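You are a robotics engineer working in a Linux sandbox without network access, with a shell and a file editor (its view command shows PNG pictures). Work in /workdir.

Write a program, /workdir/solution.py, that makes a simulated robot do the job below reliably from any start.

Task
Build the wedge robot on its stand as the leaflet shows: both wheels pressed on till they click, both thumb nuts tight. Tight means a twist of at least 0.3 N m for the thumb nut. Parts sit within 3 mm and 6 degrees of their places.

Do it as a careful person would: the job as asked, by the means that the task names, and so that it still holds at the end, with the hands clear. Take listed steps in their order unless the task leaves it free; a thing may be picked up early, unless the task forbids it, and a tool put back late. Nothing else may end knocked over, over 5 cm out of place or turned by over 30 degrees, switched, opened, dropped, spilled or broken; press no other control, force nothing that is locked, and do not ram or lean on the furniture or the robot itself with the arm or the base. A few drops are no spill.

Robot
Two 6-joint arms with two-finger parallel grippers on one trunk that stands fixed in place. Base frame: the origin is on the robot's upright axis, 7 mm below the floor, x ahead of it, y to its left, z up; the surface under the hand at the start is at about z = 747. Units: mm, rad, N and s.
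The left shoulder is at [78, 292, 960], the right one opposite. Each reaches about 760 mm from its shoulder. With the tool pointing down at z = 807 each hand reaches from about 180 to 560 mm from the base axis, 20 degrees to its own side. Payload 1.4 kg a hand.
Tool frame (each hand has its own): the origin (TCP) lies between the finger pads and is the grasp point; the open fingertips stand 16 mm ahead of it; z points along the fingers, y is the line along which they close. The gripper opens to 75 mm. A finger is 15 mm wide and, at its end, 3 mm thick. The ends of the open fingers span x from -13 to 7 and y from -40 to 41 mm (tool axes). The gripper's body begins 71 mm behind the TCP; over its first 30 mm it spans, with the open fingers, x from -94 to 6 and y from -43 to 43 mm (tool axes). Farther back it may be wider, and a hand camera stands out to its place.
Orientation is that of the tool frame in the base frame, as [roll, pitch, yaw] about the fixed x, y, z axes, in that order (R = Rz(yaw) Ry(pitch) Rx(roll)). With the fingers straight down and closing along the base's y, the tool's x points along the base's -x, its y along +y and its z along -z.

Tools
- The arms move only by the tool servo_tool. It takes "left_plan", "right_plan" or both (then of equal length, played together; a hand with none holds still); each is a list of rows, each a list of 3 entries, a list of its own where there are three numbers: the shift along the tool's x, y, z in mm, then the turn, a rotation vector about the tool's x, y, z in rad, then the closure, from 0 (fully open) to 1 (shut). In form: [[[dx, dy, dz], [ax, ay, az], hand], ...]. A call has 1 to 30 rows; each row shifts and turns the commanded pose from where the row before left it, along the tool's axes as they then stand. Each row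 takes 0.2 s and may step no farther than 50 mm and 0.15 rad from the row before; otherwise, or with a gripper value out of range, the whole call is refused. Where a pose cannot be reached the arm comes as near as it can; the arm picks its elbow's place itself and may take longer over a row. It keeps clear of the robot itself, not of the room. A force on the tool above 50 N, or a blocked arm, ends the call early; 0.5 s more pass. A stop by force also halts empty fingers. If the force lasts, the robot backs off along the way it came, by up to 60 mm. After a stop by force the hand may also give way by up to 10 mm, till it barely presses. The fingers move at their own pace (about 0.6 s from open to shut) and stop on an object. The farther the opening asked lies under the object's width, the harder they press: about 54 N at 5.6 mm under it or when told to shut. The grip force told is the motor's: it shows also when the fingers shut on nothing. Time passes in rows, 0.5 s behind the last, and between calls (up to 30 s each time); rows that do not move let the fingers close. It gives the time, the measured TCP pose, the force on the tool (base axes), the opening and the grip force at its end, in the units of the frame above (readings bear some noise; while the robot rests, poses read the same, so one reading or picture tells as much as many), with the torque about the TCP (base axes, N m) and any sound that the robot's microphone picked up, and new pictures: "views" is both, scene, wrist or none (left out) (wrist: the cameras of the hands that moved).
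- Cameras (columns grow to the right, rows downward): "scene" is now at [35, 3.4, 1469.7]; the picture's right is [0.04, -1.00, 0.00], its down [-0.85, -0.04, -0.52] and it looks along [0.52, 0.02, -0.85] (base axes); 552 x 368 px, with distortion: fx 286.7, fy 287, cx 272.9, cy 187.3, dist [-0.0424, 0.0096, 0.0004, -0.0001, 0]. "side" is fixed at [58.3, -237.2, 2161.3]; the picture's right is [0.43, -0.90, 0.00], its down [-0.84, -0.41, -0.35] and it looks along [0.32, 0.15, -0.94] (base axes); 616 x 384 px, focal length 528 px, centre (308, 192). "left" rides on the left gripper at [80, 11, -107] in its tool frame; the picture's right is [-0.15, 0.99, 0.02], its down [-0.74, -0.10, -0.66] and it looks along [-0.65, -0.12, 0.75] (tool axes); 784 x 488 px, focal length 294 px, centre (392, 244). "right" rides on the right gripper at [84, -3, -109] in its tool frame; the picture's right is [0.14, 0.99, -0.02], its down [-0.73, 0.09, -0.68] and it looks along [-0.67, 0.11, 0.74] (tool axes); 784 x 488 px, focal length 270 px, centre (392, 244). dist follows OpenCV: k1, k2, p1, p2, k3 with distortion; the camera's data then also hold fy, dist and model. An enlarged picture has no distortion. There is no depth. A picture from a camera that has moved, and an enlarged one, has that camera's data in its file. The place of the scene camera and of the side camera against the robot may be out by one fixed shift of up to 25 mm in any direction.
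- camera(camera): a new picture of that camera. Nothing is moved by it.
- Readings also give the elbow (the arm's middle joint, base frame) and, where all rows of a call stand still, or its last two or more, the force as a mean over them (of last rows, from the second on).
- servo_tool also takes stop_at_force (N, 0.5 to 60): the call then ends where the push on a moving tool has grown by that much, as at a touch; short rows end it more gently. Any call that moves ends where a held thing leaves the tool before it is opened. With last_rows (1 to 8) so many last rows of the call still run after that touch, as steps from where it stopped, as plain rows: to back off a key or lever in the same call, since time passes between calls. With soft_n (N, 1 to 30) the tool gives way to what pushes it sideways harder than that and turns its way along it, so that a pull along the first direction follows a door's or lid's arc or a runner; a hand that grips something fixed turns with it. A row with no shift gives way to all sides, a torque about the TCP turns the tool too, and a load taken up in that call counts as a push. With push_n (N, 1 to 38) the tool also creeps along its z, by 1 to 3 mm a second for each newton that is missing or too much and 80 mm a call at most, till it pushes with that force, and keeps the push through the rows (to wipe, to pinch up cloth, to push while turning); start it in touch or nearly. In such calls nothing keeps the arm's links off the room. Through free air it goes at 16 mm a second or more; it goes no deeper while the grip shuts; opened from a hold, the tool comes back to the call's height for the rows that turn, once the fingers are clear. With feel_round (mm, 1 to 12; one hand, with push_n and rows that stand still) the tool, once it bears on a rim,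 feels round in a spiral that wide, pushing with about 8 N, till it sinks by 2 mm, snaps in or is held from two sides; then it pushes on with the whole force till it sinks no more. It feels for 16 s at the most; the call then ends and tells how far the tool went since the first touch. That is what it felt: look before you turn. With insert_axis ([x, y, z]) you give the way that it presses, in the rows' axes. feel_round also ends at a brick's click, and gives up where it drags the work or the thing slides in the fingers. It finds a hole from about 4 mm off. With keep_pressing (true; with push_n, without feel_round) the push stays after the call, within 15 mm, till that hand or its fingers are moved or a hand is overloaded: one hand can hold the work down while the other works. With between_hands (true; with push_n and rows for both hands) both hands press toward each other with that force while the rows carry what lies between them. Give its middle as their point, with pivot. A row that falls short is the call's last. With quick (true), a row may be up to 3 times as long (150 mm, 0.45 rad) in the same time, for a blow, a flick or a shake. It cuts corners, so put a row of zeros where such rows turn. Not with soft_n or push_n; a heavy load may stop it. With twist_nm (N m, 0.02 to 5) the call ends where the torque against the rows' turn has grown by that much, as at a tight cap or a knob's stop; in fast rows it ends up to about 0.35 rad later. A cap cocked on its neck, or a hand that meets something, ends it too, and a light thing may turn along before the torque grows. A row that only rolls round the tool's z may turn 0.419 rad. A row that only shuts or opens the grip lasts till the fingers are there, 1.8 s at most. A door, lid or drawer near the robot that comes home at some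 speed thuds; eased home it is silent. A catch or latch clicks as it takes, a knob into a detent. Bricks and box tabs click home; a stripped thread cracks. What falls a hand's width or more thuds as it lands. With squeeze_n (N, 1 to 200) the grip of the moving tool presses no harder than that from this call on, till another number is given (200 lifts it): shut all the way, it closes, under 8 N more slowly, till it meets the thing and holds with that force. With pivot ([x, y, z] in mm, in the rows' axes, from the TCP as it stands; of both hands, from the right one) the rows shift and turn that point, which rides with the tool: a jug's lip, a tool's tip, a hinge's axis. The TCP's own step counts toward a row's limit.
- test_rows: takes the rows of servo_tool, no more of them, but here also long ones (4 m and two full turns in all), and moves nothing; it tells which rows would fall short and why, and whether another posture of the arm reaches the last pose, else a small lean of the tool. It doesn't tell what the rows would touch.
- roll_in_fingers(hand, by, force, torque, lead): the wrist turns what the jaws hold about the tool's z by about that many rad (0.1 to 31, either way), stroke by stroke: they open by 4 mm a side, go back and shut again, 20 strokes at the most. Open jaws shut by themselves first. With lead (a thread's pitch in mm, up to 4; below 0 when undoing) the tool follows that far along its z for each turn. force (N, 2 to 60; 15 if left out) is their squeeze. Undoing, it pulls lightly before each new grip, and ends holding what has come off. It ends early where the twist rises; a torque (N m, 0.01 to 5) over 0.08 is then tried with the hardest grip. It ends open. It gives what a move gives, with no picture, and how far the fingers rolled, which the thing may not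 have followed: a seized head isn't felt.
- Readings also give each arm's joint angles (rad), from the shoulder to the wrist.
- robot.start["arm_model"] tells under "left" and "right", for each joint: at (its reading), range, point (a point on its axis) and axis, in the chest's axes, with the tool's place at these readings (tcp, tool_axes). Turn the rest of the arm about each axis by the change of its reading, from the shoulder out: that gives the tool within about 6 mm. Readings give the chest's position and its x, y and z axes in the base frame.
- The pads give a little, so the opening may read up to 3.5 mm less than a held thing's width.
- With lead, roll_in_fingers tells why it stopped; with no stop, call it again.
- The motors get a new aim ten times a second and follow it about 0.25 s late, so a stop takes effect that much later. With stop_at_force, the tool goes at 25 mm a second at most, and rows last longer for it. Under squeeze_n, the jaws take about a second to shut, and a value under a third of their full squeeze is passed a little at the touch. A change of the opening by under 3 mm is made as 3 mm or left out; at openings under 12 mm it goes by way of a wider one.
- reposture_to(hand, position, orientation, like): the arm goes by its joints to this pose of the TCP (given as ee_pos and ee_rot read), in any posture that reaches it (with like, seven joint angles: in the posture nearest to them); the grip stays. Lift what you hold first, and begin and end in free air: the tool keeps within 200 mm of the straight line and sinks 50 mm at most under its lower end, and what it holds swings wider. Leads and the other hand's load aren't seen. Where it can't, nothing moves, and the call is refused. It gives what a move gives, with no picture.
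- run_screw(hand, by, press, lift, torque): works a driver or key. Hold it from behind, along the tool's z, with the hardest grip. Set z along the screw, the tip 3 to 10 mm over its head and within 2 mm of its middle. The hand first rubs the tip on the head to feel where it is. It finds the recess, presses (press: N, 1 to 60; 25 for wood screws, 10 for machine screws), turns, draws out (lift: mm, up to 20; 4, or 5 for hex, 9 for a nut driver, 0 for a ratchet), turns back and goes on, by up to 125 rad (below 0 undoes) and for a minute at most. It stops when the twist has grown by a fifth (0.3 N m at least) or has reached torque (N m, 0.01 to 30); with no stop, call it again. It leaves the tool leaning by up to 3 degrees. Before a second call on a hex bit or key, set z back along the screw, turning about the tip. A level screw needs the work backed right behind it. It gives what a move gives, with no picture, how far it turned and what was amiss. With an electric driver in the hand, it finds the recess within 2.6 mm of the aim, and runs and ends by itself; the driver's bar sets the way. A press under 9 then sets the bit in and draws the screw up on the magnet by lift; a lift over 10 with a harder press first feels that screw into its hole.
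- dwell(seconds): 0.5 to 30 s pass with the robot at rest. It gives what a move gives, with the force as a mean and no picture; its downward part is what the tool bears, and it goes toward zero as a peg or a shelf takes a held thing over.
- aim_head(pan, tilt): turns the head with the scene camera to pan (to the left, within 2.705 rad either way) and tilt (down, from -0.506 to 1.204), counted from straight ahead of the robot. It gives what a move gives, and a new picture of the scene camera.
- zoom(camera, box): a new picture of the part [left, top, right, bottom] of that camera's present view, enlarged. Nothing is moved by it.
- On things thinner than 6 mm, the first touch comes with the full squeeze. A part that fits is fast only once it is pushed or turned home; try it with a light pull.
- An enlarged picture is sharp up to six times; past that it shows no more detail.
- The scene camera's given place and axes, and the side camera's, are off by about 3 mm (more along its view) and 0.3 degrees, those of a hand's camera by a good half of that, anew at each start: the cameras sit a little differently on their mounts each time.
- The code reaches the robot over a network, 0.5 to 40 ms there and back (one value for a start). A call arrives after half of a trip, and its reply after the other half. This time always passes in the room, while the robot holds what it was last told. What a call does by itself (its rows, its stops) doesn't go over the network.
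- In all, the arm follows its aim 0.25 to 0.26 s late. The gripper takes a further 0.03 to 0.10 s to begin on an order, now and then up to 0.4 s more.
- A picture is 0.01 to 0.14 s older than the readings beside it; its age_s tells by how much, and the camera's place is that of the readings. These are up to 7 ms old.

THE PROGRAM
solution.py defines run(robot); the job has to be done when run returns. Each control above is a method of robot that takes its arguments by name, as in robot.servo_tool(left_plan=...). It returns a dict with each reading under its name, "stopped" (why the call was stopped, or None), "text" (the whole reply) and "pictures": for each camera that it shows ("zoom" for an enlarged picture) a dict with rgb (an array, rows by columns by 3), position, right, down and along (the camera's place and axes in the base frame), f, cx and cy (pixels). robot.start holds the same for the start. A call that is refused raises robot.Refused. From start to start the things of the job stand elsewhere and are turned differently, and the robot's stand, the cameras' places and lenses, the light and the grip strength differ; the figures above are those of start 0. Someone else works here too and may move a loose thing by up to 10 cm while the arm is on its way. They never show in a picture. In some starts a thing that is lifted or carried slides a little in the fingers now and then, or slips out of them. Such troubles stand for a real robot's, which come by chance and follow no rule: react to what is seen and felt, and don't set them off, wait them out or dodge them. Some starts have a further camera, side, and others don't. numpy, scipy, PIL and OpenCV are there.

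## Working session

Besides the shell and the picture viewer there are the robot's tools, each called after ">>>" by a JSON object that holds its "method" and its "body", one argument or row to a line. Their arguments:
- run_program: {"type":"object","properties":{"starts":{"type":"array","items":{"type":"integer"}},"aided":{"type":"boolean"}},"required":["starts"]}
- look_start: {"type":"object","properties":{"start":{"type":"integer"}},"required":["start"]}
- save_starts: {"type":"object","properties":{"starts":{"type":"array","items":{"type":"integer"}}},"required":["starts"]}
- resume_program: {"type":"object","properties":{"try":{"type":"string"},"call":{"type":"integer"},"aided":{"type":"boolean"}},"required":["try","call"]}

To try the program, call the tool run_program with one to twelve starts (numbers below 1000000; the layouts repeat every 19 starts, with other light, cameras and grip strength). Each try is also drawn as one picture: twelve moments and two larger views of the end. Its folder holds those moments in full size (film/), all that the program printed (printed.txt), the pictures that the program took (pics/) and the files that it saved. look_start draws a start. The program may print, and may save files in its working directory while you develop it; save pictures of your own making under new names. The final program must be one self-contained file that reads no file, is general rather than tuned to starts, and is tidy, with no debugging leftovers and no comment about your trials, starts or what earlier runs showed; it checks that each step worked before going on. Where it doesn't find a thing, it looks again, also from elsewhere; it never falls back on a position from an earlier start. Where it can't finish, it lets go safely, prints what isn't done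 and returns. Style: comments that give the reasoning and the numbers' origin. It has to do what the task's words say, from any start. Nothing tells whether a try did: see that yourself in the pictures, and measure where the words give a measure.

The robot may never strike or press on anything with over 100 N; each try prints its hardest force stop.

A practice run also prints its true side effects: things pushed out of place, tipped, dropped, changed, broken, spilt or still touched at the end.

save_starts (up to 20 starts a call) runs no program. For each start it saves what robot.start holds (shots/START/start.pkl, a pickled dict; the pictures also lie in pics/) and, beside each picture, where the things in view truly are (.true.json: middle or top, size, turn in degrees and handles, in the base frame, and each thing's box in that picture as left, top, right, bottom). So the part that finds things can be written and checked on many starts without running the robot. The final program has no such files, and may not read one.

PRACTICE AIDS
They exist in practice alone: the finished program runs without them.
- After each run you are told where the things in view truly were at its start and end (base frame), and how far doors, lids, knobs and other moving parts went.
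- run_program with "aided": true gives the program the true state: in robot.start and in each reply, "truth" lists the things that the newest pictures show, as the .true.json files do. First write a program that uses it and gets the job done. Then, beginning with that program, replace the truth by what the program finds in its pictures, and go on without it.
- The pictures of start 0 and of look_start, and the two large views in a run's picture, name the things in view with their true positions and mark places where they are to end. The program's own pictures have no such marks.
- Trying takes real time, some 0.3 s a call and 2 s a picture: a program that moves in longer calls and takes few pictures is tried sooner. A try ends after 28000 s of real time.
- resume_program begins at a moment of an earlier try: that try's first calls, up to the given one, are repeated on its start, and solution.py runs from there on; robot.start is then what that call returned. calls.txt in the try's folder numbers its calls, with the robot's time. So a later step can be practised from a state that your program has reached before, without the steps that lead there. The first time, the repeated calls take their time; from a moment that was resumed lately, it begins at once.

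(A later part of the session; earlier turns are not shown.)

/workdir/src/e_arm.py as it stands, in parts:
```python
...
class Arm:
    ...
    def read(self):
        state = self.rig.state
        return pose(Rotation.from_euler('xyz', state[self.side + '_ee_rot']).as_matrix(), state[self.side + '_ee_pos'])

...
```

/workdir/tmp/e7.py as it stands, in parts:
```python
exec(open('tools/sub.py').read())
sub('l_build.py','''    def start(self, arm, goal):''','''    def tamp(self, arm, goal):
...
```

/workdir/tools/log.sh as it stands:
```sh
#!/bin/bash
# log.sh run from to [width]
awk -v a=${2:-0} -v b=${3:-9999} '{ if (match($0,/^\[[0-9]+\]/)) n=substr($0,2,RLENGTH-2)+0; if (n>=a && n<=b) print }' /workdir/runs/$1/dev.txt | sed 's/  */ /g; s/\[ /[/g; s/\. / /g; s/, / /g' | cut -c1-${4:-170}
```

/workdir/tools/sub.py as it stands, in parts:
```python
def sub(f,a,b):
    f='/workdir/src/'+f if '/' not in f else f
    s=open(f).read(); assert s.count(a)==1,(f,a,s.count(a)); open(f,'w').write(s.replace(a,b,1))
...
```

```bash
cd /workdir && cat src/d_view.py src/g_kit.py
```

```text
# ---------------------------------------------------- pictures and fitting

class View:
    """A picture without distortion, and the pose T of its camera."""

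    def __init__(self, picture, T=None):
        self.rgb = np.ascontiguousarray(picture['rgb'])
        self.height, self.width = self.rgb.shape[:2]
        self.f = picture['f']
        # The given centre counts from a pixel's corner, arrays from its middle.
        self.centre = np.array([picture['cx'], picture['cy']]) - .5
        self.T = camera_pose(picture) if T is None else T
        self.covered = np.zeros(self.rgb.shape[:2], np.uint8)
        self.blurs = {}

    def blurred(self, sigma):
        if sigma not in self.blurs:
            self.blurs[sigma] = cv2.GaussianBlur(self.rgb.astype(np.float32), (0, 0), sigma)
        return self.blurs[sigma]

    def pixels(self, local):
        return self.centre + self.f * local[..., :2] / np.maximum(local[..., 2:], 5)

    def project(self, points):
        return self.pixels(apply(inv(self.T), points))

    def ray(self, pixel):
        flat = (np.asarray(pixel, float) - self.centre) / self.f
        return unit(np.concatenate([flat, np.ones(flat.shape[:-1] + (1,))], -1) @ self.T[:3, :3].T)

    def on_level(self, pixel, z):
        ray = self.ray(pixel)
        return self.T[:3, 3] + ray * (z - self.T[2, 3]) / np.minimum(ray[..., 2:], -1e-3)

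    def pixels_per_mm(self, point):
        return self.f / max(apply(inv(self.T), point)[2], 20)

    def shows(self, pixels, margin=3):
        u, v = np.round(pixels).astype(int).T
        inside = (u >= margin) & (v >= margin) & (u < self.width - margin) & (v < self.height - margin)
        return inside & (self.covered[v.clip(0, self.height - 1), u.clip(0, self.width - 1)] == 0)

    def colours(self, points):
        """The colours of those of these points that the view shows."""
        pixels = self.project(points)
        u, v = np.round(pixels[self.shows(pixels)]).astype(int).T
        return self.blurred(.8)[v, u]

    def cover(self, corners, margin=0):
        """Blank out a convex body, with a margin in pixels."""
        hull = cv2.convexHull(np.round(self.project(corners)).clip(-2e4, 2e4).astype(np.int32))
        cv2.fillConvexPoly(self.covered, hull, 1)
        if margin >= 1:
            cv2.polylines(self.covered, [hull], True, 1, int(2 * margin))


def camera_pose(picture):
    axes = np.array([picture['right'], picture['down'], picture['along']], float).T
    return pose(Rotation.from_matrix(axes).as_matrix(), picture['position'])


class Edges:
    """Where a part's edges would lie in a view, with the part at pose T."""

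    def __init__(self, view, shape, T, others=()):
        self.view = view
        eye = view.T[:3, 3]
        at, along, out, tone, weight, index = shape.seen_from(apply(inv(T), eye))
        to_camera = inv(view.T) @ T
        local = apply(to_camera, at)
        keep = view.shows(view.pixels(local)) & (local[:, 2] > 20)
        for other, place in others:
            back = inv(place)
            keep[keep] = ~other.hides(apply(back @ T, at[keep]), apply(back, eye))
        self.share = weight[keep].sum() / max(weight.sum(), 1e-9)
        self.at, self.tone, self.index, local = at[keep], tone[keep], index[keep], local[keep]
        R = to_camera[:3, :3]
        self.pixel = view.pixels(local)
        self.zoom = view.f / local[:, 2]
        run = (view.pixels(local + .01 * along[keep] @ R.T) - self.pixel) * 100
        self.run = unit(run)
        normal = self.run[:, ::-1] * (1, -1)
        outward = rowdot(view.pixels(local + .01 * out[keep] @ R.T) - self.pixel, normal)
        self.normal = normal * np.where(outward < 0, -1, 1)[:, None]
        # An edge that points at the eye crowds its points together; they then count less.
        self.spacing = norm(run, axis=1) * shape.step
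        self.weight = weight[keep] * np.minimum(1, norm(run, axis=1) / self.zoom) * shape.step
        pull = np.c_[self.normal, -rowdot(self.normal, local[:, :2]) / local[:, 2]] * self.zoom[:, None] @ R
        self.slope = np.c_[pull, np.cross(self.at, pull)]

    def search(self, span, keep=4):
        """The strongest steps of colour within span pixels across each point: offsets and strengths."""
        stride = 1. if span < 14 else 2.
        image = self.view.blurred(.8 * stride)
        count = int(np.ceil(span / stride)) + 2
        offsets = np.arange(-count, count + 1) * stride
        grid = self.pixel[:, None] + offsets[None, :, None] * self.normal[:, None]
        aside = (self.run * np.clip(self.spacing / 5, .5, 2)[:, None])[:, None]
        profile = np.mean([cv2.remap(image, (grid + k * aside).astype(np.float32), None, cv2.INTER_LINEAR,
                                     borderMode=cv2.BORDER_REPLICATE) for k in (-2, -1, 0, 1, 2)], axis=0)
        fall = profile[:, :-2] - profile[:, 2:]
        size = norm(fall, axis=2)
        toned = rowdot(fall, self.tone[:, None])
        strength = np.where(self.tone.any(1)[:, None], np.minimum(size, 2.5 * toned), size)
        before, mid, after = strength[:, :-2], strength[:, 1:-1], strength[:, 2:]
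        contrast = mid / (profile[:, 2:-2].max(2) + 30)
        # 4 % is what grain and wood figure reach; from 20 % on an edge is beyond doubt.
        score = np.where((mid >= before) & (mid > after), np.clip((contrast - .04) / .16, 0, 1.5), 0)
        place = offsets[2:-2] + stride * .5 * (after - before) / np.maximum(2 * mid - before - after, 1e-6)
        best = np.argsort(-score, axis=1)[:, :keep]
        score = np.take_along_axis(score, best, 1)
        mid = np.take_along_axis(mid, best, 1) * (score > 0)
        place = np.where(score > 0, np.take_along_axis(place, best, 1), 1e3)
        # Sharpening puts a faint echo some three pixels beside each strong edge.
        beside = np.abs(place[:, :, None] - place[:, None]) < 5 * stride
        echo = (beside & (mid[:, :, None] < .3 * mid[:, None])).any(2)
        return np.where(echo, 1e3, place), np.sqrt(np.minimum(score, 1)) * ~echo


class Fit:
    """A fitted pose, the share of its edges that were found, and how much edge (mm) was in view."""

    def __init__(self, T, support=0., length=0.):
        self.T, self.support, self.length = T, support, length
        # The less edge is in view, the more of it can fit by chance.
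        self.merit = support - 15 / max(length, 15)


def best_of(fits):
    return max(fits, key=lambda found: found.merit)


def belief(mm, rad, frame=np.eye(4)):
    """Information on a small move of a part, from spreads along the axes of a frame given in the part's."""
    R, p = frame[:3, :3], frame[:3, 3]
    change = np.zeros((6, 6))
    change[:3, :3] = change[3:, 3:] = R.T
    change[:3, 3:] = R.T @ np.cross(p, np.eye(3))
    spread = np.r_[np.broadcast_to(mm, 3), np.broadcast_to(rad, 3)]
    return change.T @ np.diag(spread ** -2.) @ change


def fit(views, shape, T, prior, span=3., others=(), expected=None):
    """Move a part from T till its edges lie on the views'. They are sought within span mm."""
    expected = T if expected is None else expected
    while True:
        last = span < .45
        slopes, places, strengths, weights, widths, errors = [], [], [], [], [], []
        for view in views:
            edges = Edges(view, shape, T, others)
            if len(edges.at) < 3:
                continue
            place, strength = edges.search(np.clip(span * np.median(edges.zoom), 3, 45))
            slopes.append(edges.slope)
            places.append(place)
            strengths.append(strength)
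            weights.append(edges.weight)
            widths.append(np.maximum(span * edges.zoom * .5, .9))
            # An edge is good to 0.3 pixel and 0.08 mm of model, and errs alike over some 8 mm.
            errors.append(np.hypot(.3, .08 * edges.zoom))
        if not slopes:
            return Fit(T)
        slope, place, strength, weight, width, error = (
            np.concatenate(x) for x in (slopes, places, strengths, weights, widths, errors))
        off = -as_six(inv(T) @ expected)
        move, rows = np.zeros(6), np.arange(len(place))
        for narrowing in (1.5, 1.2, 1, .85, .7, .7):
            miss = place - (slope @ move)[:, None]
            trust = strength / (1 + (miss / (width[:, None] * narrowing)) ** 2) ** 2
            pick = trust.argmax(1)
            w = trust[rows, pick] * weight / 8 / error ** 2
            information = prior + slope.T @ (slope * w[:, None])
            move = np.linalg.solve(information, slope.T @ (w * place[rows, pick]) - prior @ off)
        T = T @ as_pose(move)
        if last:
            hit = np.abs(place - (slope @ move)[:, None]) < 3 * error[:, None]
            length = weight.sum()
            support = (weight * (hit * np.minimum(1, 2 * strength)).max(1)).sum() / length
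            return Fit(T, support, length / len(views))
        span *= .55


class Matcher:
    """Slides a part's edges over a coarse copy of a view, to come within fit's span."""

    def __init__(self, view, point, grain):
        self.view = view
        self.cell = max(1., grain * view.pixels_per_mm(point))
        size = (int(view.width / self.cell), int(view.height / self.cell))
        self.factor = np.array(size) / (view.width, view.height)
        small = cv2.GaussianBlur(cv2.resize(view.rgb, size, interpolation=cv2.INTER_AREA).astype(np.float32),
                                 (0, 0), .6)
        level = small.max(2, keepdims=True) + 30
        self.du, self.dv = (cv2.Sobel(small, cv2.CV_32F, a, 1 - a) / (4 * level) for a in (1, 0))
        self.blank = cv2.resize(view.covered, size, interpolation=cv2.INTER_NEAREST) > 0
        self.maps = {}

    def response(self, tone, sector):
        key = (tone, sector if any(tone) else sector % 8)
        if key not in self.maps:
            c, s = np.cos(sector * np.pi / 8), np.sin(sector * np.pi / 8)
            across, along = -(c * self.du + s * self.dv), c * self.dv - s * self.du
            if any(tone):
                strength = across @ np.array(tone) - np.abs(along @ np.array(tone))
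            else:
                strength = norm(across, axis=2) - 1.5 * norm(along, axis=2)
            strength = np.maximum(strength, 0).astype(np.float32)
            strength = strength / (strength + .12)
            strength[self.blank] = .15
            self.maps[key] = np.pad(cv2.GaussianBlur(strength, (0, 0), .7), 1, constant_values=.15)
        return self.maps[key]

    def slide(self, shape, T, span, others=(), level=False):
        """The best score within span mm across the view, and the pose for it (at T's height if level)."""
        view = self.view
        edges = Edges(view, shape, T, others)
        if len(edges.at) < 8:
            return 0., T
        middle = apply(T, shape.middle)
        count = int(np.ceil(span * view.pixels_per_mm(middle) / self.cell))
        steps = np.arange(-count, count + 1)
        some = slice(None, None, 1 + len(edges.at) // 350)
        cells = np.round((edges.pixel[some] + .5) * self.factor + .5).astype(int)
        sectors = np.round(heading(edges.normal[some].T) * 8 / np.pi).astype(int) % 16
        weight = edges.weight[some]
        kinds, kind = np.unique(np.c_[edges.tone[some], sectors], axis=0, return_inverse=True)
        total = np.zeros((len(steps), len(steps)))
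        for k, row in enumerate(kinds):
            response = self.response(tuple(row[:3]), int(row[3]))
            these = kind.ravel() == k
            u = (cells[these, 0, None] + steps).clip(0, response.shape[1] - 1)
            v = (cells[these, 1, None] + steps).clip(0, response.shape[0] - 1)
            total += np.tensordot(weight[these], response[v[:, :, None], u[:, None, :]], 1)
        v, u = np.unravel_index(total.argmax(), total.shape)
        pixel = view.project(middle) + steps[[u, v]] / self.factor
        eye = view.T[:3, 3]
        if level:
            moved = shift(*(view.on_level(pixel, middle[2]) - middle)) @ T
        else:
            moved = shift(*eye) @ pose(between(middle - eye, view.ray(pixel))) @ shift(*-eye) @ T
        return total.max() / weight.sum(), moved


def seek(view, shape, guesses, prior, span, others=(), level=False, grain=1.2, tries=3):
    """Fit the most promising of several rough poses, each first slid by up to span mm."""
    matcher = Matcher(view, apply(guesses[0], shape.middle), grain)
    slid = sorted((matcher.slide(shape, T, span, others, level) for T in guesses), key=lambda s: -s[0])
    found = best_of(fit([view], shape, T, prior, 2.5 * grain, others) for _, T in slid[:tries])
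    # A fit to a repeating pattern can be one repeat out.
    return best_of([found] + [fit([view], shape, found.T @ step, prior, 2.5, others) for step in shape.repeats])



# --------------------------------------------------------------- the kit

class Grip:
    """The tool's pose in a part's frame, the width between the pads, and how much less it is liked."""

    def __init__(self, T, width, cost):
        self.T, self.width, self.cost = T, width, cost


def grips_from_above(spot, width, yaws, cost=0., leans=range(-30, 51, 5), rest=np.eye(4)):
    """Grips whose fingertips reach down to a spot; a lean above 0 lowers the camera's side."""
    grips = []
    for yaw, lean in product(yaws, leans):
        R = rz(yaw * DEG) @ TOOL_DOWN @ rotv([0, -lean * DEG, 0])
        # The pads' middle lies 10 mm ahead of the TCP, the tips' corners 16.3 mm, and 7 mm to each side.
        low = min((R @ (x, 0, 16.3))[2] for x in (-7, 7))
        T = inv(rest) @ pose(R, apply(rest, spot) - (*(10 * R[:2, 2]), low))
        grips.append(Grip(T, width, cost + (lean / 20) ** 2))
    return grips


class Kind:
    """A sort of part.

    cue: the colour that gives it away; turns: the turns that leave it the same;
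    rests: the ways it can lie, the usual one first; seats: its poses on the chassis;
    out: the direction in which it leaves a seat; entry: how far out it first touches;
    force: the push (N) that seats it.
    """

    def __init__(self, name, shape, cue, turns, rests, grips, seats, entry, force, out=EZ):
        self.name, self.shape, self.cue, self.turns = name, shape, cue, turns
        self.grips, self.seats, self.entry, self.force, self.out = grips, seats, entry, force, out
        self.rests = [np.eye(4)] + rests

    def lying(self, point, yaw, rest):
        """The pose in which it rests on a level, with its middle over a point of that level."""
        T = turn(0, 0, yaw) @ rest @ shift(*-self.shape.middle)
        return shift(*point) @ shift(0, 0, -apply(T, self.shape.corners)[:, 2].min()) @ T

    def misfit(self, seen):
        """How far out, aside and askew a part is, from its pose against its seat."""
        offset = apply(seen, self.shape.middle) - self.shape.middle
        depth = offset @ self.out
        angle = min(angle_of(seen @ t) for t in self.turns)
        if self.name in ('wheel', 'nut'):
            angle = angle_between(seen[:3, :3] @ self.out, self.out)
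        return depth, norm(offset - depth * self.out), angle

    def started(self, seen):
        """Once a part is in, rails or studs hold it within 1 mm, so a few more aside are the camera's error."""
        depth, aside, angle = self.misfit(seen)
        steepest = 14 if self.name == 'motor' else 8
        return -4 < depth < min(self.entry - 2, 8) and aside < 4.5 and angle < steepest * DEG

    def home(self, seen):
        """Well within the task's 3 mm and 6 degrees."""
        depth, _, angle = self.misfit(seen)
        return self.started(seen) and depth < 2 and angle < 5 * DEG

    def yaws(self, rest, step):
        """Yaws so many degrees apart, as far as they differ."""
        alike = sum((rest @ t @ inv(rest))[2, 2] > .99 for t in self.turns)
        return np.arange(0, 360 / alike, step) * DEG


def kit(scale):
    """The leaflet's parts in the leaflet's order. Chassis frame: x to the right, y to the motors, z up."""
    def grips(spot, width, *more, **options):
        return grips_from_above(scale * np.array(spot), scale * width, *more, **options)

    def seat(x, y, z, yaw=0):
        return pose(rz(yaw * DEG), scale * np.array([x, y, z]))

    def turns(count, axis=EZ):
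        return [turn(*(axis * 2 * np.pi * k / count)) for k in range(count)]

    def box(name, cue, long, wide, high, looks, at):
        middle = (0, 0, high / 2)
        both = [grip for options in ({}, overturned) for grip in grips(middle, 2 * wide, [0, 180], **options)
                + grips(middle, 2 * long, [90, 270], long / 50, **options)]
        return Kind(name, labelled_box(scale, long, wide, high, *looks), cue, turns(2), [on_side, on_end, on_top],
                    both, [at], 7 * scale, 12)

    on_side, on_end, on_top = turn(np.pi / 2, 0, 0), turn(0, np.pi / 2, 0), turn(np.pi, 0, 0)
    overturned = dict(rest=on_top, leans=(40, 45, 50))
    return [
        Kind('motor', motor_shape(scale), 'odd', turns(4, EX), [inv(on_end)],
             grips((-13, 0, 1.5), 22, [180]) + grips((-16, 0, 1.5), 22, [180], .3) + grips((-13, 0, 1.5), 22, [0], 1),
             [seat(-66.5, 34, 15, 180), seat(66.5, 34, 15)], 8 * scale, 10),
        Kind('wheel', wheel_shape(scale), 'dark', turns(24, EX), [on_end, inv(on_end)],
             grips((0, 0, -9), 48, [0, 180]), [seat(-80.5, 34, 15, 180), seat(80.5, 34, 15)], 12 * scale, 2.5, EX),
        box('receiver', 'green', 14, 12, 19, (1.8, (12.57, 7.34), GREEN), seat(40, -16, 4)),
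        box('battery', 'blue', 28, 15, 21, (2.3, (24.9, 9.2), BLUE), seat(-22, -16, 4)),
        Kind('ramp', ramp_shape(scale), 'red', turns(1), [turn(-40 * DEG, 0, 0)],
             grips((0, -41, -12.5), 13.5, [90], leans=range(0, 46, 5))
             + grips((0, -41, -12.5), 13.5, [270], .5, leans=range(-30, 16, 5))
             + grips((0, -20.6, -10.5), 62.2, [0, 180], 1), [seat(0, -63, 28)], 27 * scale, 2.5),
        Kind('plate', plate_shape(scale), 'red', turns(2), [],
             grips((0, 0, 7), 13.3, [0, 180]) + grips((0, 0, 7), 63.4, [90, 270], 4), [seat(0, 0, 28)], 15 * scale, 4),
        Kind('nut', nut_shape(scale), 'blue', turns(6), [on_top, on_side, on_end],
             grips((0, 0, 4), 27, [0]) + grips((0, 0, 11), 27, [0], **overturned),
             [seat(0, -63, 32), seat(0, 63, 32)], 11 * scale, 2),
    ]


class Part:
    """seat: where it was seen to sit; done: it is also fast there; faced: its sides have been told apart."""

    def __init__(self, kind, T):
        self.kind, self.shape, self.T = kind, kind.shape, T
        self.seat, self.done, self.faced = None, False, False
        self.looks = []

    @property
    def middle(self):
        return apply(self.T, self.shape.middle)
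```

```bash
cd /workdir && cat dev/drop.py dev/trace.py dev/full.py tools/build.sh tools/ev.sh; ls; ls runs 2>/dev/null | tail -20
```

```text
LIMIT[:]=[1500,4000]
import collections
DROPS=collections.Counter(); RNG=[]; ARMED=[0]
_travel=Bench.travel
def travel(self,arm,goal,**k):
    if not RNG: RNG.append(np.random.default_rng(start_no()))
    p=arm.held
    ARMED[0]=bool(p) and norm(goal[:2,3]-self.place[:2,3])<130 and DROPS[p.kind.name]<1+sum(q.done for q in self.parts if q.kind is p.kind)+(len(p.kind.seats)==1)
    try: return _travel(self,arm,goal,**k)
    finally: ARMED[0]=0
Bench.travel=travel
_follow=Arm.follow
def follow(self,poses,**k):
    if not ARMED[0] or self.width<5: return _follow(self,poses,**k)
    ARMED[0]=0; DROPS[self.held.kind.name]+=1
    fine=[T for a,b in zip(poses,poses[1:]) for T in straight(a,b,10)]
    d=RNG[0].uniform(5,130); i=max([0]+[i for i,T in enumerate(fine) if norm((T-fine[-1])[:3,3])>d])
    _follow(self,fine[:i:3]+[fine[i]]); name=self.held.kind.name
    self.fingers(self.width+14); self.fingers(0); self.rig.look()
    say('DROP',name,round(d),tr(name,self.tool[:3,3]),'chassis-rel tcp',apply(inv(BENCH[0].place),self.tool[:3,3]).round())
    raise Trouble('dropped '+name)
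Arm.follow=follow
Fastener.tighten=lambda self,nut:None
def build(self):
    self.insist(self.fetcher.finder.search,self.bench.kinds)
    for job in self.open_seats():
        if not self.insist(self.mount,*job): print('FAILED',job[0].name)
Builder.build=build
def print(*a,**k):
    say('PRINT',*a)
    if isinstance(a[0],Exception) and not isinstance(a[0],Trouble): say(traceback.format_exc()[-900:]); _print('EXC')
    if isinstance(a[0],str): _print(*a)
def fmt(x):
    if isinstance(x,np.ndarray) and x.shape==(4,4): return str(six(x).round(1))
    if isinstance(x,Fit): return f'{x.support:.2f}/{x.length:.0f}'
    if isinstance(x,Move): return f'{x.arm.side} cost {x.cost:.1f} w {x.grip.width:.0f} open {x.opening:.0f} lean {np.arcsin(-(x.goal@x.grip.T)[2,0])/DEG:.0f} last {x.last} to {x.goal[:3,3].round()}'
    if isinstance(x,(float,np.floating)): return f'{x:.2f}'
    if isinstance(x,Part): return f'{x.kind.name}@{x.middle.round()}'
    if isinstance(x,Kind): return x.name
    if isinstance(x,Arm): return x.side
    return str(x)
def trace(cls,name,show=lambda a,r:fmt(r)):
    f=getattr(cls,name,None)
    if f is None: return
    def g(self,*a,**k):
        r=f(self,*a,**k); say(name,show(a,r)); return r
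    setattr(cls,name,g)
def lastfits(n=1):
    out=[]
    for v in VIEWS[-n:]:
        b={}
        for nm,T,s,l in v['fits']:
            if s>b.get(nm,(-1,))[0]: b[nm]=(s,l)
        out+=[f'{k[:4]} {s:.2f}/{l:.0f}' for k,(s,l) in b.items()]
    return ' '.join(out)
def tr(name,near=None):
    for e in LOG[::-1][:3]:
        c=[x for x in e['truth'] or [] if name in x['name']]
        if c:
            t=min(c,key=lambda x:0 if near is None else norm(x['centre']-near)); return f"{name}{[int(x) for x in t['centre']]} y{t['yaw']:.0f} t{t['tilt']}"
    return ''
trace(Finder,'identify',lambda a,r:f'{a[0].name} {fmt(r)} {a[2].round()}')
trace(Router,'next_move',lambda a,r:fmt(a[0])+' '+fmt(r))
trace(Fetcher,'check',lambda a,r:f'{r} {fmt(a[1])} faced {a[1].faced} {lastfits()}')
trace(Fetcher,'take',lambda a,r:f'{r} width {a[1].arm.width}')
trace(Fetcher,'set_down',lambda a,r:''); trace(Fetcher,'put_aside',lambda a,r:fmt(a[0]))
trace(Placer,'gauge',lambda a,r:f'{fmt(r)} {lastfits()} F{a[0].force.round()} {tr(a[0].held.kind.name,a[0].tool[:3,3])} {tr("chassis")}')
trace(Placer,'inspect',lambda a,r:f'{fmt(r)} {lastfits()} {tr(a[1].kind.name,a[0].tool[:3,3])} {tr("chassis")}')
def start_no(): return int(os.getcwd().split('start')[-1])
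LIMIT[:]=[1300,4500]
_print=print
def print(*a,**k):
    _print(*[str(x)[:90] for x in a],**k) if not k else _print(*a,**k)
    if not k: say('PRINT',*a)
    if not k and isinstance(a[0],Exception) and not isinstance(a[0],Trouble): say(traceback.format_exc()[-900:]); _print('EXC')
BENCH=[]
_survey=survey
def survey(rig,pan):
    b=_survey(rig,pan); name_shapes(b); BENCH.append(b); say('scale',b.scale*100,fmt(b.place)); return b
trace(Fastener,'stroke_range',lambda a,r:f'{r[0].side} {r[1].cost} {r[2]/DEG:.0f} {r[3]/DEG:.0f}')
_ob=Fastener.on_board
def ob(self):
    r=_ob(self); say('on_board',fmt(r),'board',fmt(self.board),lastfits(2),tr('plate'),tr('chassis'),tr('board')); return r
Fastener.on_board=ob
trace(Placer,'play',lambda a,r:f'{r.round(1)} {lastfits()}'); trace(Router,'odd_holds',lambda a,r:len(r))
for n in('press','wiggle','snap'): trace(Fastener,n)
trace(Builder,'mount',lambda a,r:f'ed {a[0].name} t={time.time()-T_START:.0f}'); trace(Bench,'visit',lambda a,r:f'{fmt(a[0])} {r.side} {r.tool[:3,3].round()}'); trace(Fetcher,'clings',lambda a,r:f'{r} {lastfits()}'); trace(Finder,'add',lambda a,r:fmt(a[0]))
_stroke=Fastener.stroke
def stroke(self,arm,*a,**k):
    n=len(LOG); T=arm.tool; r=_stroke(arm,*a,**k)
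    say('stroke',' '.join(f"{-as_six(e['tool'][arm.side]@inv(T))[5]/DEG:.0f}:{e['state'][arm.side+'_torque'][2]*100:.0f}" for e in LOG[n:]),'w',arm.width); return r
Fastener.stroke=stroke
_run=run
def run(robot):
    try: _run(robot)
    except (Exception,Halt): say(traceback.format_exc()[-700:]); _print('CRASH',traceback.format_exc()[-200:])
    finally: save(arms=BENCH and [dict(errors=a.errors,mount=a.mount) for a in BENCH[0].rig.arms],start={k:v for k,v in robot.start.items()},parts=BENCH and [(p.kind.name,p.T,p.seat,p.done) for p in BENCH[0].parts],board=BENCH and BENCH[0].board,place=BENCH and BENCH[0].place,scale=BENCH[0].scale if BENCH else .96)
#!/bin/bash
# build.sh [experiment files...]
cd /workdir; cat src/*.py > solution.py
if [ $# -gt 0 ]; then cat dev/harness.py "$@" >> solution.py; fi
python3 -m py_compile solution.py
#!/bin/bash
# ev.sh run [from to]: the main events
/workdir/tools/log.sh $1 ${2:-0} ${3:-9999} 130 | grep -E "DROP|PRINT|mount| add |odd_holds" | grep -v "PRINT dropped" | sed 's/PRINT //; s/chassis-rel tcp//; s/mount ed/OK/; s/the //g' | awk '{printf "%s; ",$0} END{print ""}'
__pycache__
dev
pics
runs
shots
solution.py
src
start0
tmp
tools
030_start1
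030_start10
030_start16
030_start17
031_start1
031_start10
031_start15
031_start16
032_start40
032_start41
032_start42
032_start43
033_start2
033_start3
033_start4
033_start9
034_start2
034_start3
034_start4
034_start9
```

```bash
cd /workdir && cp -r src tmp/src_034 && cat tools/sub.py && cat > tmp/e1.py <<'EOF'
exec(open('tools/sub.py').read())
import re,glob
for f in glob.glob('src/*.py'):
    s=open(f).read(); s2=s.replace('.faced','.certain')
    if s2!=s: open(f,'w').write(s2)
EOF
python3 tmp/e1.py; grep -n "faced\|certain" src/*.py
```

```text
def sub(f,a,b):
    f='/workdir/src/'+f if '/' not in f else f
    s=open(f).read(); assert s.count(a)==1,(f,a,s.count(a)); open(f,'w').write(s.replace(a,b,1))
def between_(f,a,b,new):
    p='/workdir/src/'+f; s=open(p).read(); i=s.index(a); j=len(s) if b is None else s.index(b,i); open(p,'w').write(s[:i]+new+s[j:])
src/g_kit.py:110:    """seat: where it was seen to sit; done: it is also fast there; faced: its sides have been told apart."""
src/g_kit.py:114:        self.seat, self.done, self.certain = None, False, False
src/h_bench.py:149:                merit += look[2] / 3 if part.certain else abs(look @ part.T[:3, :3] @ part.kind.out)
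src/i_find.py:38:        part.certain = True
src/i_find.py:45:        part.certain = True
src/j_route.py:91:            part.certain = False
src/k_hands.py:21:                found, part.certain = other, False
src/k_hands.py:33:        return part.certain and angle_of(inv(before) @ part.T) < .35
src/k_hands.py:153:            if not part.certain:
```

```bash
cd /workdir && cat src/l_build.py src/m_fast.py
```

```text
# ------------------------------------------------------ seating the parts

def lock(view, shape, T, others, spin=.012):
    """Fit something that is known to some millimetres, and to spin rad about its z."""
    prior, ray = belief(3, (.012, .012, spin)), unit(apply(T, shape.middle) - view.T[:3, 3])
    found = best_of([fit([view], shape, T, prior, 2.5, others), fit([view], shape, T, prior, 6, others)])
    for span, enough in ((9, .75), (20, SURE)):
        if found.support < enough:
            guesses = [shift(*(ray * farther * span)) @ T for farther in (-.45, 0, .45)]
            found = best_of([found, seek(view, shape, guesses, prior, span, others, grain=.9)])
    return found


class Placer:
    """Brings a held part into its seat."""

    def __init__(self, bench, fetcher):
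        self.bench, self.fetcher = bench, fetcher

    def locate(self, view, others, over=None):
        """The chassis in a view, or None where too little of it shows, as from over the loose plate."""
        if over and over.kind.name == 'plate' and not over.done:
            return None
        found = lock(view, self.bench.assembly, self.bench.place, others)
        # The more edge is in view, the less of it can fit by chance.
        return found.T if found.length > 180 and found.support > .5 + 45 / found.length else None

    def watch(self, arm):
        """The other hand looks from the side, where the held part hides the chassis from its own hand's camera."""
        bench, part = self.bench, arm.held
        other, = (a for a in bench.rig.arms if a is not arm)
        middle = apply(bench.place, 25 * EZ)
        if bench.parked(other):
            busy = apply(arm.tool, hand_points(round(arm.width)))
            options = []
            for way, distance, lean in product(range(50, 131, 10), (190, 220, 250), (10, 20)):
                R = rz(other.sign * (way - 180) * DEG) @ TOOL_DOWN
                T = pose(R @ rotv([0, -lean * DEG, 0]), middle + distance * R[:, 0] + 55 * EZ)
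                points = apply(T, hand_points(OPENING))
                apart = norm(points[::3, None] - busy[::3], axis=2).min()
                if other.room(T) > .05 and min(bench.clearance(points)) > 12 and apart > 60:
                    options.append((abs(way - 90) + distance / 2 - lean + bench.behind(points), T))
            if not options:
                return None
            other.closure = 0.
            bench.travel(other, min(options, key=lambda option: option[0])[1])
        view = other.look(middle, 100)
        held = arm.tool @ arm.hold
        seen = lock(view, part.shape, held, bench.things() + [(finger_shape(round(arm.width)), arm.tool)])
        chassis = self.locate(view, bench.loose() + [(part.shape, seen.T)])
        if chassis is None or seen.support < SURE:
            return None
        return held @ inv(seen.T) @ chassis

    def gauge(self, arm, goal):
        """The held part's pose against its goal. Both come from one picture, so the arm's errors drop out."""
        bench, part = self.bench, arm.held
        middle = apply(arm.tool @ arm.hold, part.shape.middle)
        view = arm.look((2 * middle + bench.place[:3, 3]) / 3, max(65, .8 * part.shape.reach))
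        self.fetcher.in_hand(arm, view, bench.things())
        chassis = self.locate(view, bench.loose() + [(part.shape, arm.tool @ arm.hold)], part)
        if chassis is None:
            chassis = self.watch(arm)
        if chassis is not None:
            bench.move_chassis(chassis)
        return inv(bench.place @ goal) @ arm.tool @ arm.hold

    def tool_for(self, arm, goal, offset):
        return self.bench.place @ goal @ shift(*offset) @ inv(arm.hold)

    def stir(self, arm, goal, rows, depths, radii, forces):
        """Press the part toward its seat while the aim circles, as one feels a peg into its hole.

        Depth, radius and force are given at these rows and run evenly between them.
        Returns how far out of its seat and how far aside the part then is.
        """
        kind, seat = arm.held.kind, self.bench.place @ goal
        across = np.roll(kind.out, 1)
        point = apply(arm.hold, np.zeros(3) if kind.name == 'ramp' else kind.shape.middle)
        aims = []
        for row in range(rows[-1]):
            depth, radius, force = (np.interp(row, rows, values) for values in (depths, radii, forces))
            offset = depth * kind.out + rotv(row * np.pi / 3 * kind.out) @ across * radius
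            # A part that goes on two studs has to find its heading as well.
            twist = .005 * radius * np.sin(.45 * row) * (kind.name in ('ramp', 'plate'))
            aim = arm.aim_for(seat @ shift(*offset) @ turn(0, 0, twist) @ inv(arm.hold))
            aims.append(arm.pressing(aim, -force * seat[:3, :3] @ kind.out, point))
        arm.send(aims)
        offset = self.gauge(arm, goal)[:3, 3]
        return offset @ kind.out, norm(np.cross(offset, kind.out))

    def tamp(self, arm, goal):
        """A wheel that pushes on the shaft's end tips the motor up; its tread presses the gearbox down again."""
        outward, scale = np.sign(goal[0, 3]), self.bench.scale
        beside, high, over, on = (self.bench.place @ shift(outward * x * scale, 0, z * scale) @ goal @ inv(arm.hold)
                                  for x, z in ((26, 0), (26, 54), (-24, 54), (-24, 35)))
        arm.glide(beside, high, over, on)
        arm.send([arm.pressing(arm.aim, -force * EZ, arm.hold[:3, 3]) for force in (2, 4, 6, 8, 10, 10)])
        arm.glide(over, high, beside)

    def start(self, arm, goal):
        """Line the held part up and get it started in its seat; returns how far it has yet to go."""
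        bench, kind = self.bench, arm.held.kind
        way = [(kind.entry + 5) * kind.out]
        if kind.name == 'motor':
            # The shaft goes down the wall's slot while the gearbox keeps 5 mm off the wall's top.
            way = [(-5, 0, 30), (-5, 0, 18), (-2, 0, 11)]
        bench.travel(arm, shift(0, 0, 2) @ self.tool_for(arm, goal, way[0] + 8 * kind.out))
        self.gauge(arm, goal)
        # Friction keeps the part some 3 mm inside the aim's circle. The force stays under
        # the 6 N from which the board slides on the table.
        for wide, force in ((3.5, 1.5), (6, 2.5), (7.5, 3), (9, 3.5), (7.5, 2.5)):
            seated = self.tool_for(arm, goal, np.zeros(3))
            if arm.room(seated) < -.03 or min(bench.clearance(apply(seated, hand_points(round(arm.width))))) < -1:
                raise Trouble(f'the {kind.name} sits badly in the fingers')
            arm.settle(self.tool_for(arm, goal, way[0]))
            self.gauge(arm, goal)
            if way[1:]:
                arm.glide(*(self.tool_for(arm, goal, offset) for offset in way), step=3)
            depth, aside = self.stir(arm, goal, (3, 14, 20, 34, 50, 60),
                                     (np.dot(way[-1], kind.out),) + tuple(kind.entry - d for d in (0, 2, 3, 4, 5)),
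                                     (0, 2.5, 2.5, wide, 2, 0), (0, 0, force / 2, force / 2, force, force))
            if depth < kind.entry - 2.5 and aside < 5:
                return depth
            arm.glide(*(self.tool_for(arm, goal, offset) for offset in way[::-1]))
            if kind.name == 'wheel':
                self.tamp(arm, goal)
        raise Trouble(f'the {kind.name} does not find its seat')

    def push_in(self, arm, goal, depth):
        """A force that meets nothing throws the soft wrist aside, so it is put on only where the part sticks."""
        force = arm.held.kind.force
        for share in () if arm.held.kind.name == 'nut' else (0, .5, 1):
            depth, _ = self.stir(arm, goal, (0, 18, 26, 30), (depth - 3, -2, -1, 0), (2, 2.5, 1, 0),
                                 (share * force, share * force, force, force))
            if depth < 3:
                break
        self.fetcher.let_go(arm)

    def inspect(self, arm, part, goal):
        """The pose of a part against its goal, as this hand sees it after letting go."""
        bench = self.bench
        view = arm.look((2 * part.middle + bench.place[:3, 3]) / 3, max(70, part.shape.reach))
        yaws, spin = (part.kind.yaws(np.eye(4), 20), .2) if part.kind.name == 'nut' else ([0], .012)
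        found = best_of(lock(view, part.shape, part.T @ turn(0, 0, yaw), bench.things(part), spin) for yaw in yaws)
        if found.support < .8:
            tilted = seek(view, part.shape, [part.T], belief(4, .1), 9, bench.things(part), grain=.9)
            found = tilted if tilted.merit > found.merit + .08 else found
        if found.support < SURE:
            if part.looks:
                self.fetcher.finder.lose(arm, part)
            raise Trouble(f'the {part.kind.name} is not seen where it was left')
        chassis = self.locate(view, bench.loose(part) + [(part.shape, found.T)] * (not part.done), part)
        if chassis is not None:
            bench.move_chassis(chassis)
        part.T, part.looks = found.T, []
        return inv(bench.place @ goal) @ found.T


# --------------------------------------------------- making the parts fast

# The task asks for 0.3 N m. A reading is good to 0.1, and the thread bears over 1.
TWIST = .58
LOBE = 60 * DEG


def arc(start, end):
    """Angles for rows that turn no faster than the soft wrist follows."""
    return np.r_[np.linspace(start, end, int(abs(end - start) / .13) + 2)[1:], end]


class Fastener:
    """Works on parts that are already on the chassis."""

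    def __init__(self, bench, router, placer):
        self.bench, self.router, self.placer = bench, router, placer
        self.board = bench.board
        self.origin = self.on_board()

    def finish(self, part, seen, clicks, in_doubt):
        """Do what a part that was seen at this pose in its seat still needs; returns the arm that did it, if any."""
        kind = part.kind
        if kind.name == 'nut':
            return self.tighten(part)
        if kind.name == 'wheel':
            return self.snap(part, clicks)
        if kind.name in ('ramp', 'plate'):
            return None if kind.home(seen) else self.wiggle(part)
        return None if kind.home(seen) and kind.misfit(seen)[0] < 1.2 and not in_doubt else self.press(part)

    def approach(self, part, grips, spare=12):
        """Bring a hand down to a seated part in the best of these grips, open by so much more than it needs."""
        bench = self.bench
        holds = self.router.holds(part, bench.place @ part.seat, [spare], grips)
        if not holds:
            raise Trouble(f'there is no room for a hand at the mounted {part.kind.name}')
        arm, grip = min(holds, key=lambda key: holds[key][0] + key[1].cost + bench.parked(key[0]))
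        bench.park(arm)
        arm.closure = 1 - holds[arm, grip][2] / OPENING

        def tool(height):
            return bench.place @ part.seat @ shift(0, 0, height) @ grip.T

        bench.travel(arm, tool(32))
        self.placer.inspect(arm, part, part.seat)
        arm.settle(tool(28))
        arm.glide(tool(0), step=4)
        arm.nudge(tool(0))
        if arm.tool[2, 3] > tool(5)[2, 3]:
            raise Trouble(f'the fingers came down on the {part.kind.name}')
        return arm

    def press(self, part):
        """The pockets grip their parts with a few newtons: push one that stands proud home with the fingertips."""
        spot = (-13 * (part.kind.name == 'motor'), 0, part.shape.corners[:, 2].max() + 6)
        arm = self.approach(part, grips_from_above(spot, 0, [0, 180]), 0)
        down = arm.aim_for(shift(0, 0, -7) @ arm.true_from(arm.aim))
        arm.send(straight(arm.aim, down, 2) + [arm.pressing(down, -force * EZ, 16 * EZ) for force in range(0, 21, 2)])
        arm.withdraw(0)
        arm.fingers(OPENING)
        return arm

    def grasp(self, part):
        arm = self.approach(part, part.kind.grips)
        arm.fingers(0)
        seat = self.bench.place @ part.seat
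        part.T = min((part.T @ t for t in part.kind.turns), key=lambda T: angle_of(inv(seat) @ T))
        arm.held, arm.hold = part, inv(arm.tool) @ part.T
        return arm

    def wiggle(self, part):
        """Work a part that has stuck on its studs down by its handle."""
        arm = self.grasp(part)
        self.placer.push_in(arm, part.seat, (inv(self.bench.place @ part.seat) @ part.T)[2, 3])
        return arm

    def snap(self, wheel, clicks):
        """A wheel clicks at up to 30 N, but the board slides at 6: so squeeze it against its motor's far end."""
        bench, scale = self.bench, self.bench.scale
        arm = self.approach(wheel, grips_from_above((-25 * scale, 0, 0), 69 * scale, [90, 270]))
        arm.fingers(0)
        # Sliding the wheel on may have raised the motor in its pocket.
        arm.send([arm.pressing(arm.aim, -force * EZ, 10 * EZ) for force in (0, 2, 4, 6, 8, 8, 8)])
        span = arm.width / scale
        arm.withdraw(OPENING)
        # Over motor and wheel the fingers read 68.7 mm before the click and 67.2 after it.
        if bench.rig.clicks == clicks and not 66 < span < 67.7:
            raise Trouble('the wheel did not click')
        return arm

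    def stroke_range(self, nut):
        """The arm and grip that turn a nut by most lobes at a time, and the lowest and highest yaw for them."""
        bench, options = self.bench, []
        for arm, grip in product(bench.rig.arms, nut.kind.grips):
            tools = [bench.place @ nut.seat @ turn(0, 0, yaw * DEG) @ grip.T for yaw in range(0, 360, 10)]
            free = [arm.room(T) > .04 and (bench.crowding(T, grip.width + 12, nut) or np.inf) < 3 for T in tools]
            for low in range(36):
                count = (2 * free + [False])[low:].index(False)
                if count > 7 and not free[low - 1]:
                    lobes = min((count - 2) // 6, 3)
                    spare = (count - 1) * 10 * DEG - lobes * LOBE
                    options.append((lobes + spare / 3 - .15 * grip.cost, arm, grip,
                                    (low * 10 - 5) * DEG + spare / 2, (low + count - 1) * 10 * DEG))
        if not options:
            raise Trouble('no hand has room to turn the nut')
        return max(options, key=lambda option: option[0])[1:]

    def tighten(self, nut):
        """The wrist's own roll would swing the fingers round, so each stroke turns the hand about the stud."""
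        bench, seat = self.bench, nut.seat
        arm, grip, low, high = self.stroke_range(nut)
        seen = inv(bench.place @ seat) @ nut.T

        def tool(yaw, lift=0):
            return bench.place @ seat @ shift(0, 0, seen[2, 3] + lift) @ turn(0, 0, yaw) @ grip.T

        def flats():
            return high - (high - heading(seen[:3, 0])) % LOBE

        bench.park(arm)
        arm.closure = 1 - (grip.width + 12) / OPENING
        bench.travel(arm, tool(flats(), 25))
        first = seen = self.placer.inspect(arm, nut, seat)
        arm.settle(tool(flats(), 20))
        idle, turns = [.05], 0.
        # The thread's pitch is 1 mm, and the nut's height is seen to 2 mm.
        while turns < first[2, 3] - seen[2, 3] + 5:
            yaw = flats()
            arm.glide(tool(yaw))
            arm.nudge(tool(yaw))
            arm.fingers(0)
            if abs(arm.width + 1 - grip.width) > 4.5:
                raise Trouble('the fingers missed the nut')
            # Till the thread has caught, the nut is pressed lightly on it.
            if self.stroke(arm, tool, yaw, low, idle, 2. * (turns < 1.2 and first[2, 3] > 2)):
                arm.withdraw(grip.width + 12)
                return arm
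            turns += (yaw - low) / (2 * np.pi)
            arm.ease()
            arm.fingers(grip.width + 12)
            arm.follow([tool(a) for a in arc(low, high - (high - low) % LOBE)])
            seen = self.placer.inspect(arm, nut, seat)
        raise Trouble('the nut turns without going down')

    @staticmethod
    def stroke(arm, tool, yaw, end, idle, press):
        """Turn from yaw to end unless the nut comes tight; tells whether it did.

        Once it is down, the twist grows by 0.016 N m a degree, so the steps shrink. idle
        collects the readings of the free turning, which are the joints' friction.
        """
        twist, down = 0., False
        while yaw > end:
            angles = arc(yaw, max(end, yaw - (np.interp(twist, (.1, .45), (12, 3)) if down else 45) * DEG))
            aims = [arm.pressing(arm.aim_for(tool(a)), -press * EZ, 10 * EZ) for a in angles]
            yaw = angles[-1]
            stopped = arm.send(aims, **({} if down else dict(twist_nm=.3)))['stopped']
            if stopped:
                yaw += as_six(arm.tool @ inv(tool(yaw)))[5]
            before, twist = twist, arm.torque[2] - max(0, np.median(idle))
            if (before + twist) / 2 > TWIST:
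                return True
            down = down or stopped or twist > .12
            if not down:
                idle.append(arm.torque[2])
        return False

    def on_board(self):
        """The chassis's pose on the board, as the head sees both."""
        bench, rig = self.bench, self.bench.rig
        bench.park()
        flat = belief((10, 10, .1), (.001, .001, .03))
        level = pose(rz(heading(bench.place[:3, 0])), np.r_[bench.place[:2, 3], bench.board_z + 20 * bench.scale])
        chassis = seek(rig.look(apply(level, (0, -15, 15)), 105), bench.assembly,
                       [level @ turn(0, 0, yaw * DEG) for yaw in (-2, 0, 2)], flat, 12, bench.loose(), level=True)
        board = seek(rig.look(self.board[:3, 3], 270), board_shape(bench.scale), [self.board], flat, 12,
                     bench.things() + [(bench.shelf, np.eye(4))], level=True, grain=2)
        if chassis.support < SURE - .1:
            raise Trouble('the head does not see the chassis on its stand')
        # A board that is too like the table to be found is taken to have stayed.
        if board.support > .4:
            self.board = board.T
        return inv(self.board) @ chassis.T

    def centre(self, plate):
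        """The stand holds the chassis only loosely from the sides; slide it back to its place by the plate's handle."""
        for _ in range(3):
            # Forward and yaw; the wheels lie 90 mm from the middle.
            wanted, lever = as_six(inv(self.on_board()) @ self.origin)[[1, 5]], np.array([1, 90])
            if np.abs(wanted) @ lever < 1.8:
                return
            arm = self.grasp(plate)
            place, start, lead = self.bench.place, inv(self.bench.place) @ arm.tool, wanted
            for _ in range(12):
                arm.glide(place @ pose(rz(lead[1]), lead[0] * EY) @ start, step=2)
                missing = (wanted - as_six(inv(place) @ arm.tool @ inv(start))[[1, 5]]) * lever
                if np.abs(missing).max() < .5:
                    break
                lead = lead + (2 * missing).clip(-1.5, 1.5) / lever
            self.bench.move_chassis(arm.tool @ inv(start))
            self.placer.fetcher.let_go(arm)
```

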